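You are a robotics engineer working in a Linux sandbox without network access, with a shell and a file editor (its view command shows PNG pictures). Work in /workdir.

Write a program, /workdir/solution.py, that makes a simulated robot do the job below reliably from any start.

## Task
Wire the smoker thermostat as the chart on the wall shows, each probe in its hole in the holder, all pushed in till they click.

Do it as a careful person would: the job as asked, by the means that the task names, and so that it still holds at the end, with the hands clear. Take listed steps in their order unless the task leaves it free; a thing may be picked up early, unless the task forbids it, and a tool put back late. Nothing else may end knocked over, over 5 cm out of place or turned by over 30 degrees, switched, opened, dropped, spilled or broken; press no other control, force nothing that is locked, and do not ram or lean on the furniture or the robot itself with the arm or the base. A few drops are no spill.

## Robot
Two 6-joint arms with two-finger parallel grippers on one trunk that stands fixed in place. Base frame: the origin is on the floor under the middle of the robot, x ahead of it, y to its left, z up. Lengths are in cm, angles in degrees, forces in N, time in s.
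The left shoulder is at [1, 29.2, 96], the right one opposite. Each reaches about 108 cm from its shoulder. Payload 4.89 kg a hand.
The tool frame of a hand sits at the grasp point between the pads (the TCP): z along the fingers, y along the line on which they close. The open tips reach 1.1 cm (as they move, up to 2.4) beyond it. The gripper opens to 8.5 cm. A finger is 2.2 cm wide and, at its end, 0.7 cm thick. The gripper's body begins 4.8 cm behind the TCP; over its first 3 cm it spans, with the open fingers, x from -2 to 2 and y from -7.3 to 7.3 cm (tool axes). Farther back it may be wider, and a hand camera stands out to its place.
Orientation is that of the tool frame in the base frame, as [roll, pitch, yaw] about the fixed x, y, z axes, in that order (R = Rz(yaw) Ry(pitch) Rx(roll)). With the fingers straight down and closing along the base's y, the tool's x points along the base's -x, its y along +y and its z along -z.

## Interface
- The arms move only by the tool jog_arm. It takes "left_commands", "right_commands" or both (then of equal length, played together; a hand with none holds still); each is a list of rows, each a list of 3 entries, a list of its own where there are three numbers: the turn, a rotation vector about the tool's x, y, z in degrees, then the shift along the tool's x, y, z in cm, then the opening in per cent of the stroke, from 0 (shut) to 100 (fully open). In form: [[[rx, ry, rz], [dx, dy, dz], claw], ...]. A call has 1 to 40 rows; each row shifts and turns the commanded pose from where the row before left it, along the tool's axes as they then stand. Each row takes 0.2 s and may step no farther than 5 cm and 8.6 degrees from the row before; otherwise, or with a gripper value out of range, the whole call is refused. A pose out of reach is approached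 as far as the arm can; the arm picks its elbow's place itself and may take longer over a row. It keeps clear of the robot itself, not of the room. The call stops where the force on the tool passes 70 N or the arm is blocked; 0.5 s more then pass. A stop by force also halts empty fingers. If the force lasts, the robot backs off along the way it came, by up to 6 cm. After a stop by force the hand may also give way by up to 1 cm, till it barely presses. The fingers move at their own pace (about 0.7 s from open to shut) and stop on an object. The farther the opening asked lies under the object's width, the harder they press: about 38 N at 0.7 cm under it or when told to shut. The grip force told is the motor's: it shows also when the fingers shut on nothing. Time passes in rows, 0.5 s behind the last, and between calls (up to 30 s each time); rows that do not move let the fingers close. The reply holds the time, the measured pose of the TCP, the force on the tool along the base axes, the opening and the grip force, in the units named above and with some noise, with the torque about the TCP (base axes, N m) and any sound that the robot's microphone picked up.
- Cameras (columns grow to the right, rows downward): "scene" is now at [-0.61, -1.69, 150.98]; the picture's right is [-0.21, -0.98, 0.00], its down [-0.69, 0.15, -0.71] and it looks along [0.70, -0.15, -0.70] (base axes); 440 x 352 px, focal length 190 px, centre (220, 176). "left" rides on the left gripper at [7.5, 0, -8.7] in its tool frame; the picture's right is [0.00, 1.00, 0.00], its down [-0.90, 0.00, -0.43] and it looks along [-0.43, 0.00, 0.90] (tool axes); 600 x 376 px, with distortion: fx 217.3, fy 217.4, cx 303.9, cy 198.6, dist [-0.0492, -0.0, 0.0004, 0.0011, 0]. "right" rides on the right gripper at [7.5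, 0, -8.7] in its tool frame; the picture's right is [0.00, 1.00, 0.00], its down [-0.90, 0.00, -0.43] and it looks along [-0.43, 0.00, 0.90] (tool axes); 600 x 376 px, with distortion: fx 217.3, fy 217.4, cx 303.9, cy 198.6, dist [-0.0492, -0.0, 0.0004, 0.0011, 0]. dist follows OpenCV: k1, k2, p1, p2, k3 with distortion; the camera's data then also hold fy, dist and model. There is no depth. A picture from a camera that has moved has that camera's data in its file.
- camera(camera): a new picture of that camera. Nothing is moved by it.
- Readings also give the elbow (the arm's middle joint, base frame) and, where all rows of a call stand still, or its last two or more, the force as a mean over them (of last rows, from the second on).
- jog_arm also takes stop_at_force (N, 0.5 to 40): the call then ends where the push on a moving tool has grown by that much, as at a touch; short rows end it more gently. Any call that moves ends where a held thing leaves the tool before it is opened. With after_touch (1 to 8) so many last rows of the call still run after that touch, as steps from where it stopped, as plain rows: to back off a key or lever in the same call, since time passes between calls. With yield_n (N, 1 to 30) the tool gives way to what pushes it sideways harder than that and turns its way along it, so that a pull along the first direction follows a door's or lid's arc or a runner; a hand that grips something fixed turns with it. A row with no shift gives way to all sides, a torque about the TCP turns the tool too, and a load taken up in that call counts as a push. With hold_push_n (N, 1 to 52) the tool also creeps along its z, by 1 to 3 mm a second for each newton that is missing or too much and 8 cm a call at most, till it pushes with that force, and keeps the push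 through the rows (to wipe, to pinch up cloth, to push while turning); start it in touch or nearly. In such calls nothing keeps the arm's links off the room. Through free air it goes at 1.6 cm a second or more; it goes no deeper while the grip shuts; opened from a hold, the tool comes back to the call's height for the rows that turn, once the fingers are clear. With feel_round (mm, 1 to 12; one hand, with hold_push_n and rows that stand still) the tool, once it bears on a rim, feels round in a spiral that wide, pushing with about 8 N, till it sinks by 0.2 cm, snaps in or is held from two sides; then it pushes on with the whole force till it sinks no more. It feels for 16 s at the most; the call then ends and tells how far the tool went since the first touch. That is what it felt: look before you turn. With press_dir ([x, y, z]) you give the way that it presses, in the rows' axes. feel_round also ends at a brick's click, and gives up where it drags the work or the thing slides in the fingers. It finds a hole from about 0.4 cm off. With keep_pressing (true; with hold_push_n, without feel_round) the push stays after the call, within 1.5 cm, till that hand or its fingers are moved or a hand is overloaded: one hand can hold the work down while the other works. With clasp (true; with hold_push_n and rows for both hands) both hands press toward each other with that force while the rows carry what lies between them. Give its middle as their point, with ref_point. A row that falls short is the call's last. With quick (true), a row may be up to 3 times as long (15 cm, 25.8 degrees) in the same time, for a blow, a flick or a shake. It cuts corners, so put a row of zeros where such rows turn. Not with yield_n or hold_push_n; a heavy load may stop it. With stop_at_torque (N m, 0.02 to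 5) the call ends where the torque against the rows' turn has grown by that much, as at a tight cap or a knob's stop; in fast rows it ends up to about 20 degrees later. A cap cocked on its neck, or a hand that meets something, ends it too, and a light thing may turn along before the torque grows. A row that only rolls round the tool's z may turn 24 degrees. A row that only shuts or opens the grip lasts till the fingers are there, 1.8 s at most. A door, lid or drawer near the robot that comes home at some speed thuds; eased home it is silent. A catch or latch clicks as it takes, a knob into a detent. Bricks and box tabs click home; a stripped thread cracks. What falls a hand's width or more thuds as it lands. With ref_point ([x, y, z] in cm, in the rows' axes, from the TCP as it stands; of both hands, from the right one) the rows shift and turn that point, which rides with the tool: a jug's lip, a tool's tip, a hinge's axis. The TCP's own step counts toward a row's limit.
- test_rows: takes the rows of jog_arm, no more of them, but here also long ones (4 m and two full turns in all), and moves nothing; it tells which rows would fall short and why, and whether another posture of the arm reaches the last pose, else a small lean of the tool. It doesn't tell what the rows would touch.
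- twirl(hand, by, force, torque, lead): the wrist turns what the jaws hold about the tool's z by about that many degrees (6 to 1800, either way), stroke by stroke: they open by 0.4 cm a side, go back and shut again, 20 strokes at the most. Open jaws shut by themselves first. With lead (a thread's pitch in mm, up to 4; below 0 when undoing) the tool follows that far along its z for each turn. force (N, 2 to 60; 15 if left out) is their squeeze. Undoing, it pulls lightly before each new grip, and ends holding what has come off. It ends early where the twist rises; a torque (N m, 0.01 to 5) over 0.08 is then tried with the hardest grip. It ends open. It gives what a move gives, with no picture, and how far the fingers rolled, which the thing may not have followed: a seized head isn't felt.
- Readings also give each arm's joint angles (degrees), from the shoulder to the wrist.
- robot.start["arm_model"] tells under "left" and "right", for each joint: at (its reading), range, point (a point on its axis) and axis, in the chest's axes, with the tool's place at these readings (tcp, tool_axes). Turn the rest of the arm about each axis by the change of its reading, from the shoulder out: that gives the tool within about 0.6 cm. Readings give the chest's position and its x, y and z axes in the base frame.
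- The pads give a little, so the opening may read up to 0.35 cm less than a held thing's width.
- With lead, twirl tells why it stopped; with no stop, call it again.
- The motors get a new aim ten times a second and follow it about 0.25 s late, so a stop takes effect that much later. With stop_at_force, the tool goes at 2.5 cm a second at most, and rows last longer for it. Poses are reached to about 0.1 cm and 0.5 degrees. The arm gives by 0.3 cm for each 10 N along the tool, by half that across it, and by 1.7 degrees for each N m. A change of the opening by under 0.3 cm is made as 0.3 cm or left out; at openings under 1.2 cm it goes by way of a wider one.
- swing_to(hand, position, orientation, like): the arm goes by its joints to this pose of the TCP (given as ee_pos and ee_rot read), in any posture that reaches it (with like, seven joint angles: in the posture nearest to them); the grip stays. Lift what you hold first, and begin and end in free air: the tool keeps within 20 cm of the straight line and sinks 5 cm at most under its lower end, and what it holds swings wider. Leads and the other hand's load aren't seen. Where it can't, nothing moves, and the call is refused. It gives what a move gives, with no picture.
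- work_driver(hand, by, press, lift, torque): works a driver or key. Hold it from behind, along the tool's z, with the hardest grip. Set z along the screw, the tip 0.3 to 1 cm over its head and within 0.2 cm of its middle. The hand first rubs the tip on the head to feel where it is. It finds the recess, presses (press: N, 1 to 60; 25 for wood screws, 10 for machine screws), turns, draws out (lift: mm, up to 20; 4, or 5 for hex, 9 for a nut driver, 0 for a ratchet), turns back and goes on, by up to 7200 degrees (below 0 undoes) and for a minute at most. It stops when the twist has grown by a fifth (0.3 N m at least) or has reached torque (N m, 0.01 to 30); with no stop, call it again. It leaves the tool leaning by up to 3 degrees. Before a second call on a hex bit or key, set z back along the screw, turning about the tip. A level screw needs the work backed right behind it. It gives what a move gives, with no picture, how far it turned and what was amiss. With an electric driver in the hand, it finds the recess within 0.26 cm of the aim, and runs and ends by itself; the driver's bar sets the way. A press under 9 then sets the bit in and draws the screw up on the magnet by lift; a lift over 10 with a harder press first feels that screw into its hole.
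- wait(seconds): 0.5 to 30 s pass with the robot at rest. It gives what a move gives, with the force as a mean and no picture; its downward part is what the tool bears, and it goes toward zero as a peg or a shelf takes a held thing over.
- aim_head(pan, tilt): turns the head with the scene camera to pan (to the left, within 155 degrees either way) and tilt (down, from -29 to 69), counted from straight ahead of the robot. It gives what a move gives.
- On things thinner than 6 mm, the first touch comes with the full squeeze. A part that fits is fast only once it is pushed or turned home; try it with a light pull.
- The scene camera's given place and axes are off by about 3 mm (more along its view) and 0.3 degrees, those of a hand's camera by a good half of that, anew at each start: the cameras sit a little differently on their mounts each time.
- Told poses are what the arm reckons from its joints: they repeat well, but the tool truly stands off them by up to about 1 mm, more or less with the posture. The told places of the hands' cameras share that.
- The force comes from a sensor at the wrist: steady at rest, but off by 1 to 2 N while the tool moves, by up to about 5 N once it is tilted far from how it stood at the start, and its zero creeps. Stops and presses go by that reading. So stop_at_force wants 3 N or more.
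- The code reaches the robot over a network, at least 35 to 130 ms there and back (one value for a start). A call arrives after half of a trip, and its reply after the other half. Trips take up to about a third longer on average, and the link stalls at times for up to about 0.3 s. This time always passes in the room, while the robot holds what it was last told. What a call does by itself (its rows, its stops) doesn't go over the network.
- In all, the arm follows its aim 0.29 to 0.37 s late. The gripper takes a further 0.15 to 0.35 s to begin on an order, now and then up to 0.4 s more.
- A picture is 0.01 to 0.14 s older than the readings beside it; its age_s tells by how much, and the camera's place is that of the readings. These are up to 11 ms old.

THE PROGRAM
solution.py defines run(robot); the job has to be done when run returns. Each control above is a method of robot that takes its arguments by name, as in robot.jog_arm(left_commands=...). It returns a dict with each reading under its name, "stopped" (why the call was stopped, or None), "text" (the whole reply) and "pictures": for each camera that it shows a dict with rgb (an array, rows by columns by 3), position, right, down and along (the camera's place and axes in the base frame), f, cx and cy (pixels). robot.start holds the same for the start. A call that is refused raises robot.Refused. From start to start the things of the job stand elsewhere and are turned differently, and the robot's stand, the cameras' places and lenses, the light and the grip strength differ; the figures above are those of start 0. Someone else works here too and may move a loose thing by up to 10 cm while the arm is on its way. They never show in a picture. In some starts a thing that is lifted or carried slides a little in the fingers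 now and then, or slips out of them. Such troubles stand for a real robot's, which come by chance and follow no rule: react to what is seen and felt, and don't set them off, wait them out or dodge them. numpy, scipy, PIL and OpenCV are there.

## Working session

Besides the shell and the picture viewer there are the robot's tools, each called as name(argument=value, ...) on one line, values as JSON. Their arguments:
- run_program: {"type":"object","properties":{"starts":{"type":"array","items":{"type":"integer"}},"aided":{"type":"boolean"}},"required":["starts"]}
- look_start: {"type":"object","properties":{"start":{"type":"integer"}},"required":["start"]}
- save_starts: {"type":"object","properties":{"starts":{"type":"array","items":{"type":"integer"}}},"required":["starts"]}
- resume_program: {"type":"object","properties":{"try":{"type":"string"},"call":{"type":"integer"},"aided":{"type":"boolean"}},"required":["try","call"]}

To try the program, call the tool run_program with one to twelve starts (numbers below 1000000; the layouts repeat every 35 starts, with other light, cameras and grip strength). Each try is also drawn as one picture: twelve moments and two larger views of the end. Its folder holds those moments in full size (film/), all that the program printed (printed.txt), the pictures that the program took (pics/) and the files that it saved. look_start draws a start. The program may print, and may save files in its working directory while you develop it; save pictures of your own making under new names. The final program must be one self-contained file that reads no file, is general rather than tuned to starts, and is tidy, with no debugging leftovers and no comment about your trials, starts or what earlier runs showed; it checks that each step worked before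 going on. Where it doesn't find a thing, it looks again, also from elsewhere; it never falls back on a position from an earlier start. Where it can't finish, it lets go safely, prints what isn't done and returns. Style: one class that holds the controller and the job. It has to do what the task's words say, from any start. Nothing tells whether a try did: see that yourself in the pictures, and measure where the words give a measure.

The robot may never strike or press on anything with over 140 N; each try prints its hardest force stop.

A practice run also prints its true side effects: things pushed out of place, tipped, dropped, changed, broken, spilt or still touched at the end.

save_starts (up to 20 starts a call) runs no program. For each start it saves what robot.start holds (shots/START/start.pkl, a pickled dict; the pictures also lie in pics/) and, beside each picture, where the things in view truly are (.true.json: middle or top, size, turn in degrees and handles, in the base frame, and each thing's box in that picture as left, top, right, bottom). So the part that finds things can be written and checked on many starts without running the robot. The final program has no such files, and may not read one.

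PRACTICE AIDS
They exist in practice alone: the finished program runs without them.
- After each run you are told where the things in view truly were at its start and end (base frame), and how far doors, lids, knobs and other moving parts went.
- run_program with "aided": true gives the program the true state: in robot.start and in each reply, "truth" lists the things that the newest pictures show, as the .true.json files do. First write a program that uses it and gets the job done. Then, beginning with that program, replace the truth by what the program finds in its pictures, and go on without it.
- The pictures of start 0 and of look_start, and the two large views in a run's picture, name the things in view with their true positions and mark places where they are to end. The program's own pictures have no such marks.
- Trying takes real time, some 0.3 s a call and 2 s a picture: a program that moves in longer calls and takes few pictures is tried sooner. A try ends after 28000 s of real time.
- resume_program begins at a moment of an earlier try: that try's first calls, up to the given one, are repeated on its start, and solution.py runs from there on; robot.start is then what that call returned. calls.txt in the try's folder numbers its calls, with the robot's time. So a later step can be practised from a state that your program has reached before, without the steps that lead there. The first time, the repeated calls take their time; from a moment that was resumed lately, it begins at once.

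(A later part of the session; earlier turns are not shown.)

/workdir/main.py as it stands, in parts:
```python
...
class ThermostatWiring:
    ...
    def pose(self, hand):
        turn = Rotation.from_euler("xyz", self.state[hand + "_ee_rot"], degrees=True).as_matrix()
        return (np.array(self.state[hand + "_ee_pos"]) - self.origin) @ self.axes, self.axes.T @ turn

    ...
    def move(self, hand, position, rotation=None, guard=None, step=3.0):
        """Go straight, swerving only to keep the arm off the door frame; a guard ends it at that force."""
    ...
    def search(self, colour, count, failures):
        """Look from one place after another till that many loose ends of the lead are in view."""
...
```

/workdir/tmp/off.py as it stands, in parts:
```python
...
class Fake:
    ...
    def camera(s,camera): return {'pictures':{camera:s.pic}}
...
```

```bash
cd /workdir && tail -1 runs/028_start441/log.txt | cut -c1-60; cat main.py > solution.py && cat >> solution.py <<'EOF'

def run(robot):
    np.set_printoptions(precision=2, suppress=True)
    c = ThermostatWiring(robot); h = "right"; c.opening[h] = 0.0
    c.origin = np.array([87.87, -13.93, 74.0]); c.aim[h] = c.pose(h)
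    p0, R = c.pose(h); p0 = p0 + [0.5, 0, -1.27]
    def tilt():
        T = robot.camera(camera=h)["truth"]; T = T.get("things", T) if isinstance(T, dict) else T
        return [(t["centre"], t["tilt"]) for t in T if "blue probe" in t["name"]]
    for axis in (1, 2):
      for f, st in ((4.5, 0.07), (6.0, 0.07), (9.0, 0.15)):
        out = []
        for d in (0, -0.1, 0.1, -0.15, 0.15, -0.2, 0.2, -0.25, 0.25):
            q = p0 + d * np.eye(3)[axis]
            c.move(h, q, R, 30)
            c.move(h, q + [1.3, 0, 0], R, f, st); e = c.pose(h)[0] - p0; out.append(f"{d}:{e[0]:.2f}({e[axis]:.2f})")
            c.move(h, c.aim[h][0] * [0, 1, 1] + [p0[0], 0, 0], R, 30)
        print(axis, f, st, *out, tilt())
EOF
```

```text
origin [ 87.86 -13.95  74.  ] [np.float64(0.0365285993828292
```

resume_program(try="028_start441", call=62, aided=true)

```text
start 441: the program ran to its end; ended at 439 s after 168 calls; force stops 0; side effects: th blue b is still touched; picture: runs/035_start441/film.png
truly, at the start (base frame, cm): black lead middle [68.2, 12.7, 74.4]; black plug middle [76.8, 17.6, 74.7], turned -75.0 degrees; black plug middle [77.9, 12.5, 74.7], turned -78.0 degrees; white lead middle [67.0, 3.4, 74.3]; white plug middle [76.6, 1.2, 74.7], turned -119.0 degrees; white plug middle [74.2, -3.4, 74.7], turned -118.0 degrees; red lead middle [71.1, -8.6, 74.3]; red probe middle [80.5, -13.7, 74.7], turned -104.0 degrees; blue lead middle [66.3, -20.2, 74.3]; blue plug middle [76.2, -23.0, 74.7], turned -120.0 degrees; blue probe middle [73.9, -27.7, 74.7], turned -120.0 degrees; yellow lead middle [80.5, -40.4, 74.3]; yellow plug middle [90.8, -40.5, 74.7], turned -104.0 degrees; yellow probe middle [89.9, -45.5, 74.7], turned -104.0 degrees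; drip pan middle [53.2, 35.2, 76.1], turned 0.0 degrees
truly, at the end (base frame, cm): black lead middle [68.2, 12.7, 74.4]; black plug middle [76.8, 17.6, 74.7], turned -75.0 degrees; white lead middle [67.0, 3.4, 74.3]; white plug middle [76.6, 1.2, 74.7], turned -119.0 degrees; white plug middle [74.2, -3.4, 74.7], turned -118.0 degrees; red lead middle [71.1, -8.6, 74.3]; red plug middle [81.4, -8.6, 74.7], turned -104.0 degrees; red probe middle [80.5, -13.7, 74.7], turned -104.0 degrees; blue lead middle [76.1, -26.3, 76.6]; blue plug middle [86.7, -17.8, 79.0], turned -90.0 degrees; blue probe middle [83.1, -36.3, 79.2], turned -90.0 degrees; yellow lead middle [80.5, -40.4, 74.3]; yellow probe middle [89.9, -45.5, 74.7], turned -104.0 degrees; drip pan middle [53.2, 35.2, 76.1], turned 0.0 degrees; cooking grate middle [70.3, 38.2, 75.9], turned -90.0 degrees; heat baffle middle [57.3, 55.2, 77.2], turned 0.0 degrees
1 4.5 0.07 0:1.37(-0.03) -0.1:1.40(-0.12) 0.1:0.77(0.02) -0.15:0.82(-0.05) 0.15:1.31(0.06) -0.2:0.69(-0.15) 0.2:0.74(0.15) -0.25:0.53(-0.25) 0.25:0.51(0.25) [([83.0, -36.1, 79.0], 91)]
1 6.0 0.07 0:1.37(0.01) -0.1:1.40(-0.05) 0.1:1.25(0.04) -0.15:1.25(-0.08) 0.15:1.37(0.10) -0.2:0.81(-0.08) 0.2:1.31(0.08) -0.25:0.48(-0.27) 0.25:0.72(0.18) [([83.1, -36.1, 79.0], 91)]
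1 9.0 0.15 0:1.28(0.00) -0.1:1.29(-0.05) 0.1:1.32(0.10) -0.15:1.31(-0.09) 0.15:1.29(0.08) -0.2:1.29(-0.11) 0.2:1.31(0.10) -0.25:0.46(-0.24) 0.25:0.47(0.24) [([83.1, -36.1, 79.0], 94)]
2 4.5 0.07 0:0.45(0.03) -0.1:1.42(-0.13) 0.1:1.39(0.09) -0.15:1.43(-0.17) 0.15:1.27(0.04) -0.2:0.47(-0.26) 0.2:1.32(0.20) -0.25:0.48(-0.20) 0.25:1.31(0.22) [([83.1, -36.4, 79.0], 90)]
2 6.0 0.07 0:1.40(-0.06) -0.1:1.23(-0.20) 0.1:1.36(0.03) -0.15:1.35(-0.19) 0.15:1.27(0.07) -0.2:0.47(-0.26) 0.2:1.38(0.15) -0.25:0.46(-0.29) 0.25:1.36(0.21) [([83.2, -36.3, 78.9], 91)]
2 9.0 0.15 0:0.48(-0.04) -0.1:1.29(-0.08) 0.1:1.32(0.07) -0.15:1.31(-0.20) 0.15:0.49(0.06) -0.2:1.30(-0.18) 0.2:0.52(0.17) -0.25:1.23(-0.29) 0.25:0.49(0.21) [([83.1, -36.3, 79.2], 96)]
```

```bash
cd /workdir && cat > tmp/ent.py <<'EOF'
import re,glob,sys,os,numpy as np
S=[]
for d in sorted(sum([glob.glob(f'runs/{a}_*') for a in sys.argv[1:]],[])):
    L=open(d+'/log.txt').read().split('\n')
    for i,l in enumerate(L):
        if l.startswith('> seat'):
            j=i
            while not L[j].startswith('< seat'): j+=1
            if any('DROP' in x for x in L[i-12:i]): continue
            front=float(l.split()[-1]); t=float(re.search(r' t(-?\d+) en',l)[1]); name=re.search(r'->(\w+ ?[ABC]?) ',l)[1]
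            X=lambda x: float(re.search(r'p\[ *(-?[\d.]+)',x)[1])+2.1*np.sin(np.radians(t))-front
            e=X(L[i-1]); seq=[]
            for k in range(i+1,j):
                if L[k].startswith('   .'): seq.append(('E' if L[k-1].startswith('> ease') else '')+f'{X(L[k]):.1f}'+('!' if 'snap' in L[k] else ''))
            S.append(('HOLDER' in name,e))
            if any(s[0]=='E' for s in seq) or 'False' in L[j]: print(os.path.basename(d),name,f'{e:.2f}',*seq[:9],L[j].split()[-1])
S=np.array(S)
for p in (0,1): print('probe' if p else 'short',(S[:,0]==p).sum(),np.percentile(S[S[:,0]==p,1],[2,5,10,25,50,90]).round(2))
EOF
python3 tmp/ent.py 024 027 028
```

```text
024_start18 POINT 0.98 1.4 E1.4 1.5 False
024_start34 HOLDER B 0.69 2.3 E2.3 2.4 E2.4 2.5 3.1 E3.1 False
024_start34 PIT 0.46 E0.5 0.7 E0.8 1.9 1.9 -0.1 -0.7 -0.7 0.9 True
024_start35 HOLDER C 1.66 2.9 E5.0! 5.1 True
024_start36 HOLDER C 1.79 2.9 E3.3 5.2! True
024_start37 HOLDER C 1.57 3.1 E5.1! 5.1 True
024_start37 HOLDER B 1.87 2.0 E2.7 3.2 E4.0 5.1! True
024_start37 BLOWER 0.40 0.6 E0.7 1.6 1.5 1.5 -0.4 -0.9 -0.9 1.0 True
024_start39 HOLDER A 1.80 3.2 E5.2! 5.8 5.7 True
024_start41 HOLDER C 1.84 3.3 E5.0! 5.4 5.4 True
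024_start41 POINT 0.73 2.0 2.0 2.0 2.0 0.1 -0.5 -0.5 1.1 1.1 False
024_start43 HOLDER B 1.81 3.2 E5.1! 5.2 True
024_start44 HOLDER B 2.03 3.4 E5.1! 5.1 True
024_start61 HOLDER A 1.31 1.4 E3.0 3.5 5.5! 5.4 True
027_start10 HOLDER B 1.89 3.2 E5.4! 6.1 6.1 True
027_start18 HOLDER B 1.26 1.5 E2.1 2.3 E2.9 3.2 5.2! 5.1 True
027_start18 POINT 0.21 E0.5 1.7! 1.7 True
027_start3 HOLDER C 1.59 2.9 E5.0! 5.1 True
027_start3 FAN 0.35 0.5 E0.6 0.7 False
027_start4 HOLDER A 0.18 E0.3 0.3 E0.4 0.6 E4.9 False
027_start5 HOLDER C 0.21 E0.2 0.5 E0.5 0.8 E1.0 1.3 5.5 5.5 5.5 False
027_start6 HOLDER B 1.75 2.9 E5.0! 5.2 True
027_start6 HOLDER A 1.46 2.8 E3.0 3.6 5.6! 5.6 True
027_start8 POINT 0.54 0.7 E0.7 0.7 False
027_start8 HOLDER A 1.85 2.5 E3.1 3.6 5.6! 5.5 True
028_start116 HOLDER B 1.68 2.8 E5.2! 5.5 5.4 True
028_start116 HOLDER A 0.98 1.0 E1.8 2.3 E3.0 3.6 5.7! 5.6 True
028_start152 HOLDER C 0.34 E5.0 5.1 5.3 2.9 2.9 False
028_start224 FAN 0.42 0.7 E0.6 1.7 1.6 1.6 0.8 0.8 1.3! True
028_start369 HOLDER C 1.71 3.2 E5.2! 5.8 5.7 True
028_start441 HOLDER C 0.37 E4.8 4.9 4.9 2.6 2.6 False
028_start441 HOLDER C 0.13 E0.4 0.7 E1.1 1.5 E4.5 False
028_start441 HOLDER C 1.84 2.9 E4.3 5.1! True
028_start441 HOLDER A 1.68 3.1 E5.1! 5.5 5.4 True
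028_start513 HOLDER C 0.23 E1.0 3.6 5.7 5.8 5.8 5.8 5.8 2.5 2.5 False
028_start513 HOLDER C 1.49 2.7 E3.3 5.4! 5.4 True
short 255 [0.29 0.34 0.36 0.41 0.49 0.92]
probe 115 [0.22 0.6  1.39 1.59 1.71 1.89]
```

```bash
cd /workdir; ls; wc -l main.py; cat mk.sh; cat tmp/edl.py; sed -n 1,330p main.py
```

```text
main.py
mk.sh
pics
runs
shots
solution.py
start0
tmp
1092 main.py
#!/bin/bash
cd /workdir; cat main.py tmp/dev.py $1 > solution.py; python3 -c "import ast;ast.parse(open('solution.py').read())"
import re
s=open('/workdir/main.py').read()
def rep(a,b,n=1):
    global s
    assert s.count(a)==n,(s.count(a),a)
    s=s.replace(a,b)
def method(name,new):
    global s
    m=re.search(r'(    @staticmethod\n)?    def '+name+r'\(.*?(?=\n    def |\n    @static|\n    # ----|\n\ndef )',s,re.S); assert m,name
    s=s[:m.start()]+new.strip('\n')+'\n'+s[m.end():]
def save(): open('/workdir/main.py','w').write(s)
"""Wire the smoker thermostat as the chart on the wall shows.

Lengths are in cm, angles in degrees, forces in N. Once the row of devices is found, all
geometry is in the bench frame: its origin lies on the bench top under the PIT socket,
x points into the sockets, y to the left and z up.
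"""
from functools import partial
from itertools import product
from types import SimpleNamespace

import cv2
import numpy as np
from scipy.optimize import least_squares
from scipy.spatial.transform import Rotation


class ThermostatWiring:
    # The wall chart: each lead's thermostat socket and its other socket, in working order.
    CHART = {"blue": ("FLAT", "HOLDER C"), "red": ("PIT", "HOLDER B"), "yellow": ("POINT", "HOLDER A"),
             "white": ("FAN", "BLOWER"), "black": ("POWER", "BATTERY")}

    # The sockets: place along the row of devices, and length of the pin that each one takes.
    BARREL, JACK, PROBE = 1.0, 1.4, 5.0
    SOCKETS = {"BATTERY": (26.0, BARREL), "BLOWER": (15.8, BARREL), "POWER": (7.6, BARREL), "FAN": (3.8, BARREL),
               "PIT": (0.0, JACK), "FLAT": (-3.8, JACK), "POINT": (-7.6, JACK),
               "HOLDER A": (-14.0, PROBE), "HOLDER B": (-18.2, PROBE), "HOLDER C": (-22.4, PROBE)}
    SOCKET_HEIGHT = 5.0
    BENCH_HEIGHT = 74.0

    # Where the two ends of a lead may wait, to the right of all sockets, as (x, y, heading).
    SIDING = (-5.5, -31.5, -25.0), (-6.5, -26.5, -10.0)

    # Fixed things to keep clear of, each as its lowest and highest corner.
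    DEVICES = [((0, 21.7, 0), (9.7, 30.2, 8.5)), ((0, 11.3, 0), (12, 20.2, 12)), ((3, 13, 0), (9, 18.5, 16)),
               ((0, -10, 0), (13, 10, 12)), ((0, -24.8, 0), (9.7, -11.8, 8.5))]
    BENCH = ((-26.3, -53, -9), (20.5, 35.3, 9))
    DOORWAY = [((-199, -99, -99), (99, -56, 199)), ((-199, -99, -99), (-38, -44, 199))]
    ROOM = DOORWAY + [((21.5, -99, -99), (99, 99, 199)), ((-45, 39, 0), (22, 99, 5))]

    # The arm's thickness at twelve places from the elbow to the wrist and at the last two joints.
    ARM_RADII = np.array([7.0, *[5.2] * 8, 7.6, 8.2, 8.2, 6.0, 6.0])
    ARM_MARGIN = 1.0

    # A lead's end, measured from the middle of its handle: boot, handle and pin in a line.
    HANDLE, HANDLE_RADIUS, BOOT, BOOT_RADIUS = 1.5, 0.68, 1.0, 0.36
    CABLE_LENGTH, CABLE_RADIUS = 30.0, 0.19

    PROBE_SIGN = 0.065      # least contrast of a probe's rod against the wood
    MAP_STEP = 1 / 6        # grid of the maps of the bench that are made from pictures

    # The gripper.
    STROKE, FINGER_REACH = 8.5, 2.46
    TILTS = 15.0, 8.0       # forward leans of the fingers with which a plug can be pushed in
    SLANTS = 0.0, -12.0, 30.0, 40.0     # further leans, to get an end out of a tight place
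    GRIP_BACK = 0.25        # the pads sit this far behind the handle's middle
    CAMERA = np.array([7.5, 0.0, -8.7])
    HOVER, CARRY, CLEAR, CRUISE = 7.0, 9.0, 15.5, 21.0

    # Forces at which a move ends: in transit, at a touch, trying a pin, and pushing a plug home.
    GUARD, TOUCH, POKE, PUSH = 6.0, 5.0, 9.0, 30.0

    # Where to try the pin (y, z) round a socket's place. A plug sits askew in the fingers mostly by tipping,
    # so the pin is raised and lowered by turning it about a point this far behind its tip.
    SEARCH = [(0, 0), (0, 0.27), (0, -0.27), (0, 0.52), (0.25, 0), (-0.25, 0), (0, -0.52), (0, 0.8)]
    PIVOT = 6.75

    def __init__(self, robot):
        self.robot = robot
        self.state = robot.start
        self.arms = robot.start["arm_model"]
        self.chest = np.array(robot.start["chest position"]), np.array(robot.start["chest axes"]).T
        self.origin, self.axes = np.array([0.0, 0.0, self.BENCH_HEIGHT]), np.eye(3)
        self.aim = {hand: self.pose(hand) for hand in self.arms}
        self.opening = dict.fromkeys(self.arms, self.STROKE)
        self.camera_shift = dict.fromkeys(self.arms, 0.0)
        self.socket_shifts = []
        self.working = None
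        self.seated, self.doubtful = set(), set()
        self.clicked = False
        self.random = np.random.default_rng(0)

    # ------------------------------------------------------------------ moving

    @staticmethod
    def attitude(heading, tilt):
        """Fingers down and leaning by tilt toward the heading, with the hand camera trailing."""
        return Rotation.from_euler("yz", [180 - tilt, heading], degrees=True).as_matrix()

    @staticmethod
    def heading_of(rotation):
        return np.degrees(np.arctan2(-rotation[0, 1], rotation[1, 1]))

    @staticmethod
    def direction(heading, pitch=0.0):
        heading, pitch = np.radians([heading, pitch])
        return np.array([np.cos(heading) * np.cos(pitch), np.sin(heading) * np.cos(pitch), np.sin(pitch)])

    @staticmethod
    def wrap(angle):
        return (angle + 180.0) % 360.0 - 180.0

    def pose(self, hand):
        turn = Rotation.from_euler("xyz", self.state[hand + "_ee_rot"], degrees=True).as_matrix()
        return (np.array(self.state[hand + "_ee_pos"]) - self.origin) @ self.axes, self.axes.T @ turn

    def jog(self, hand, steps, **options):
        """Play (turn, shift) steps with the present opening; tells whether they ran to their end."""
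        claw = 100 * self.opening[hand] / self.STROKE
        rows = [[list(map(float, turn)), list(map(float, shift)), claw] for turn, shift in steps]
        for first in range(0, len(rows), 40):
            self.state = self.robot.jog_arm(**{hand + "_commands": rows[first:first + 40]}, **options)
            heard = str(self.state.get("heard"))
            self.clicked |= "snap" in heard or "click" in heard
            # A snagged cable may have loosened any plug that is in.
            if "pop" in heard or self.state["stopped"] and options in ({}, {"stop_at_force": self.GUARD}):
                self.doubtful |= self.seated
            if self.state["stopped"]:
                self.aim[hand] = self.pose(hand)
                return False
        return True

    def move(self, hand, position, rotation=None, guard=None, step=3.0):
        """Go straight, swerving only to keep the arm off the door frame; a guard ends it at that force."""
        start, frame = self.aim[hand]
        rotation = frame if rotation is None else rotation
        turn = Rotation.from_matrix(frame.T @ rotation).as_rotvec(degrees=True)
        count = int(max(np.linalg.norm(position - start) / step, np.linalg.norm(turn) / (4 if guard else 7))) + 1
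        steps, last, swerve = [], start, np.zeros(3)
        for point in np.linspace(start, position, count + 1)[1:]:
            turned = frame @ Rotation.from_rotvec(turn / count, degrees=True).as_matrix()
            posture = self.posture(hand, point + swerve, turned)
            if posture:
                lack = self.ARM_MARGIN - self.arm_clearance(posture[1], self.DOORWAY)
                swerve[1] = max(0.0, swerve[1] + np.clip(1.3 * lack, -1.5, 1.5))
            steps.append((turn / count, frame.T @ (point + swerve - last)))
            last, frame = point + swerve, turned
        if not self.jog(hand, steps, **({"stop_at_force": guard} if guard else {})):
            return False
        # The pose told scatters round the commanded one, so the aim follows it only in part.
        reached, frame = self.pose(hand)
        miss, twist = reached - position, Rotation.from_matrix(frame @ rotation.T).as_rotvec()
        gain = 0.3 if np.linalg.norm(miss) < 0.25 and np.linalg.norm(twist) < 0.02 else 1.0
        self.aim[hand] = position + gain * miss, Rotation.from_rotvec(gain * twist).as_matrix() @ rotation
        return np.linalg.norm(miss) < 1.0 + swerve[1]

    def shift(self, hand, by, **options):
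        return self.move(hand, self.aim[hand][0] + by, **options)

    def set_opening(self, hand, opening):
        if opening != self.opening[hand]:
            self.opening[hand] = opening
            self.jog(hand, [(np.zeros(3), np.zeros(3))])

    def rise(self, hand):
        """Take the hand up, and a little away from the devices, till it is over them."""
        for _ in range(4):
            x, _, z = self.aim[hand][0]
            if z > self.CLEAR - 1:
                return
            if not self.shift(hand, [np.clip(-4.5 - x, -2, 0), 0, self.CLEAR - z], guard=self.GUARD):
                self.give_way(hand)

    def give_way(self, hand):
        """Follow the pull of a cable that has caught on the hand, as far as there is room."""
        pull = np.array(self.state[hand + "_contact_force"]) @ self.axes * [1, 1, 0]
        position, rotation = self.aim[hand]
        if np.linalg.norm(pull) > 1.5:
            position = position + 2 * pull / np.linalg.norm(pull)
            if self.hand_clearance(position, rotation, self.state[hand + "_opening"]) > 0.3:
                self.move(hand, position, guard=self.GUARD)

    def travel(self, hand, position, rotation):
        """Take the empty hand to a pose, going over the devices and with the other hand out of the way."""
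        if self.working not in (None, hand):
            self.park(self.working)
        self.working = hand
        self.rise(hand)
        start, frame = self.aim[hand]
        above = np.array([position[0], position[1], max(position[2], self.CLEAR)])
        headings = self.heading_of(frame), self.heading_of(rotation)
        if np.ptp(headings) > 170:
            self.move(hand, (start + above) / 2, self.attitude(np.mean(headings), 5))
        if not self.move(hand, above, rotation):
            return False
        return above[2] == position[2] or self.move(hand, position, guard=self.TOUCH)

    def park(self, hand):
        self.rise(hand)
        place = np.array([50.0, 32.0, 107.0] if hand == "left" else [42.0, -32.0, 109.0])
        self.move(hand, (place - self.origin) @ self.axes, self.attitude(0, 0))
        self.working = None

    # ------------------------------------------------------------------ reach and clearance

    def chain(self, hand, angles):
        """The tool's pose, and a point on each joint's axis and that axis, in the chest's frame."""
        arm = self.arms[hand]
        points, axes = np.array(arm["point"]), np.array(arm["axis"])
        turns = Rotation.from_rotvec(axes * (angles - arm["at"])[:, None], degrees=True).as_matrix()
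        frame, offset = np.eye(3), np.zeros(3)
        for joint, turn in enumerate(turns):
            point = points[joint].copy()
            points[joint], axes[joint] = frame @ point + offset, frame @ axes[joint]
            offset, frame = offset + frame @ (point - turn @ point), frame @ turn
        return frame @ arm["tcp"] + offset, frame @ np.transpose(arm["tool_axes"]), points, axes

    def posture(self, hand, position, rotation):
        """Joint angles and joint places for a pose, or None if the arm doesn't reach it with ease."""
        chest, chest_axes = self.chest
        goal = (self.axes @ position + self.origin - chest) @ chest_axes
        goal_frame = chest_axes.T @ self.axes @ rotation
        heading = self.heading_of(goal_frame)
        angles = np.array([10.0, 40.0, 0.0, 80.0, 125.0, 90.0, 10 + (heading if hand == "left" else -heading)])
        for _ in range(25):
            tool, frame, points, axes = self.chain(hand, angles)
            error = np.r_[goal - tool, 30 * Rotation.from_matrix(goal_frame @ frame.T).as_rotvec()]
            if np.linalg.norm(error) < 0.1:
                low, high = np.transpose(self.arms[hand]["range"])
                if angles[3] < 22 or np.any((low < high) & ((angles < low + 4) | (angles > high - 4))):
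                    return None
                return angles, (points @ chest_axes.T + chest - self.origin) @ self.axes
            jacobian = np.vstack([np.cross(axes, tool - points).T, 30 * axes.T])
            change = np.degrees(np.linalg.solve(jacobian.T @ jacobian + 0.5 * np.eye(7), jacobian.T @ error))
            angles = angles + change * min(1.0, 20 / np.abs(change).max())
        return None

    def outline(self, z, opening):
        """Half the gripper's size along the tool's x and y at the tool's z."""
        levels, gap = [-24, -14, -8.5, -7.8, -5.5, -3, -1.4, 0.5, self.FINGER_REACH], opening / 2
        return (np.interp(z, levels, [5, 4, 3.8, 2, 2, 1.9, 1.4, 1.1, 1.1]),
                np.interp(z, levels, [5, 4, 6.3, *[6.3 + gap / 4] * 2, gap + 3.8, gap + 1.9, gap + 1.2, gap + 0.7]))

    def hull(self, opening):
        """Points on the gripper and its camera, in the tool's frame."""
        z = np.r_[np.linspace(self.FINGER_REACH, -9, 13), -11, -14, -19, -24]
        deep, wide = self.outline(z, opening)
        sides = [np.c_[i * deep, j * wide, z] for i, j in product((-1, 0, 1), (-1, -0.5, 0, 0.5, 1))]
        return np.vstack([*sides, list(product((6, 10), (-2.5, 2.5), (-7.5, -13)))])

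    @staticmethod
    def distance(points, boxes):
        """Each point's distance from the nearest box, below zero inside one."""
        low, high = np.transpose(np.array(boxes, float), (1, 0, 2))
        out = np.maximum(low - points[:, None], points[:, None] - high)
        return (np.linalg.norm(np.maximum(out, 0), axis=2) + np.minimum(out.max(2), 0)).min(1)

    def seated_plugs(self):
        return [((-4.5, y - 0.7, 4.2), (0, y + 0.7, 5.7)) for y, _ in map(self.SOCKETS.get, self.seated)]

    def hand_clearance(self, position, rotation, opening):
        points = self.hull(opening) @ rotation.T + position
        return self.distance(points, self.DEVICES + self.ROOM + self.seated_plugs()).min()

    def arm_clearance(self, joints, boxes):
        links = np.vstack([np.linspace(joints[3], joints[4], 12), joints[5:]])
        return (self.distance(links, boxes) - self.ARM_RADII).min()

    def arm_cost(self, hand, position, rotation):
        """How strained the arm is at a pose; infinite if it is out of reach or too near the room."""
        posture = self.posture(hand, position, rotation)
        room = self.arm_clearance(posture[1], self.ROOM + self.DEVICES) if posture else 0.0
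        if room < self.ARM_MARGIN + 0.3:
            return np.inf
        return max(0.0, 3.0 - room) + max(0.0, 50 - posture[0][3]) / 8

    # ------------------------------------------------------------------ pictures

    def look(self, hand):
        """A picture of the hand's camera, with the camera's and the tool's pose in the bench frame."""
        picture = self.robot.camera(camera=hand)["pictures"][hand]
        return SimpleNamespace(
            log=np.log(cv2.GaussianBlur(picture["rgb"].astype(np.float32), (0, 0), 0.7) + 6),
            eye=(picture["position"] - self.origin) @ self.axes + self.camera_shift[hand] * self.pose(hand)[1][:, 1],
            frame=np.array([picture["right"], picture["down"], picture["along"]]) @ self.axes,
            lens=np.array([[picture["f"], 0, picture["cx"]], [0, picture.get("fy", picture["f"]), picture["cy"]],
                           [0, 0, 1.0]]),
            dist=np.array(picture.get("dist", np.zeros(5)), float), tool=self.pose(hand),
            opening=self.state[hand + "_opening"])

    @staticmethod
    def project(view, points):
        x, y, z = np.moveaxis((points - view.eye) @ view.frame.T, -1, 0)
        x, y = x / np.maximum(z, 1e-3), y / np.maximum(z, 1e-3)
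        k1, k2, p1, p2, k3 = view.dist
        r = np.minimum(x * x + y * y, 5.0)
        scale = 1 + r * (k1 + r * (k2 + r * k3))
        x, y = x * scale + 2 * p1 * x * y + p2 * (r + 2 * x * x), y * scale + p1 * (r + 2 * y * y) + 2 * p2 * x * y
        return x * view.lens[0, 0] + view.lens[0, 2], y * view.lens[1, 1] + view.lens[1, 2]

    @staticmethod
    def rays(view, u, v):
        flat = cv2.undistortPoints(np.c_[u, v].astype(float)[:, None], view.lens, view.dist)[:, 0]
        rays = np.c_[flat, np.ones(len(flat))] @ view.frame
        return rays / np.linalg.norm(rays, axis=1, keepdims=True)

    def sample(self, view, layer, points):
        """A picture layer's values at a two-dimensional array of points."""
        u, v = self.project(view, points)
        return cv2.remap(layer, u.astype(np.float32), v.astype(np.float32), cv2.INTER_LINEAR)

    def visible(self, view, points):
        """Which points lie in the picture and not behind the gripper."""
        u, v = self.project(view, points)
        seen = (u > 1) & (v > 1) & (u < view.log.shape[1] - 2) & (v < view.log.shape[0] - 2)
        position, rotation = view.tool
        eye, sight = (view.eye - position) @ rotation, (points - view.eye) @ rotation
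        for plane in (2.0, 1.1, 0.0, -1.1):
            share = (plane - eye[0]) / np.minimum(sight[..., 0], -1e-6)
            y, z = np.abs(eye[1] + share * sight[..., 1]), eye[2] + share * sight[..., 2]
            deep, wide = self.outline(z, view.opening)
            gap = (y < view.opening / 2 - 0.25) & (z > -3.6)
            seen &= (share > 1) | (z > self.FINGER_REACH + 0.3) | (y > wide + 0.4) | (deep < plane) | gap
        return seen

    @staticmethod
    def raster(x, y, z):
        return np.squeeze(np.stack(np.meshgrid(x, y, z, indexing="ij"), -1))

    def centre_camera(self, hand, view):
        """Correct the camera's sideways place on the hand, so that the two fingers mirror each other."""
        position, rotation = view.tool
        fingers = self.raster(1.1, np.linspace(-8, 8, 801), np.arange(-3, 1.3, 0.1)) @ rotation.T + position
        light = self.sample(view, view.log[..., 1], fingers)
        edges = np.gradient(np.minimum(light, np.percentile(light, 10) + 1.2), axis=0)
        steps = np.arange(-60, 61)
        shift = -0.01 * steps[np.argmin([np.sum(edges * np.roll(edges[::-1], step, 0)) for step in steps])]
        self.camera_shift[hand] += shift
        view.eye = view.eye + shift * rotation[:, 1]
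        return view
```

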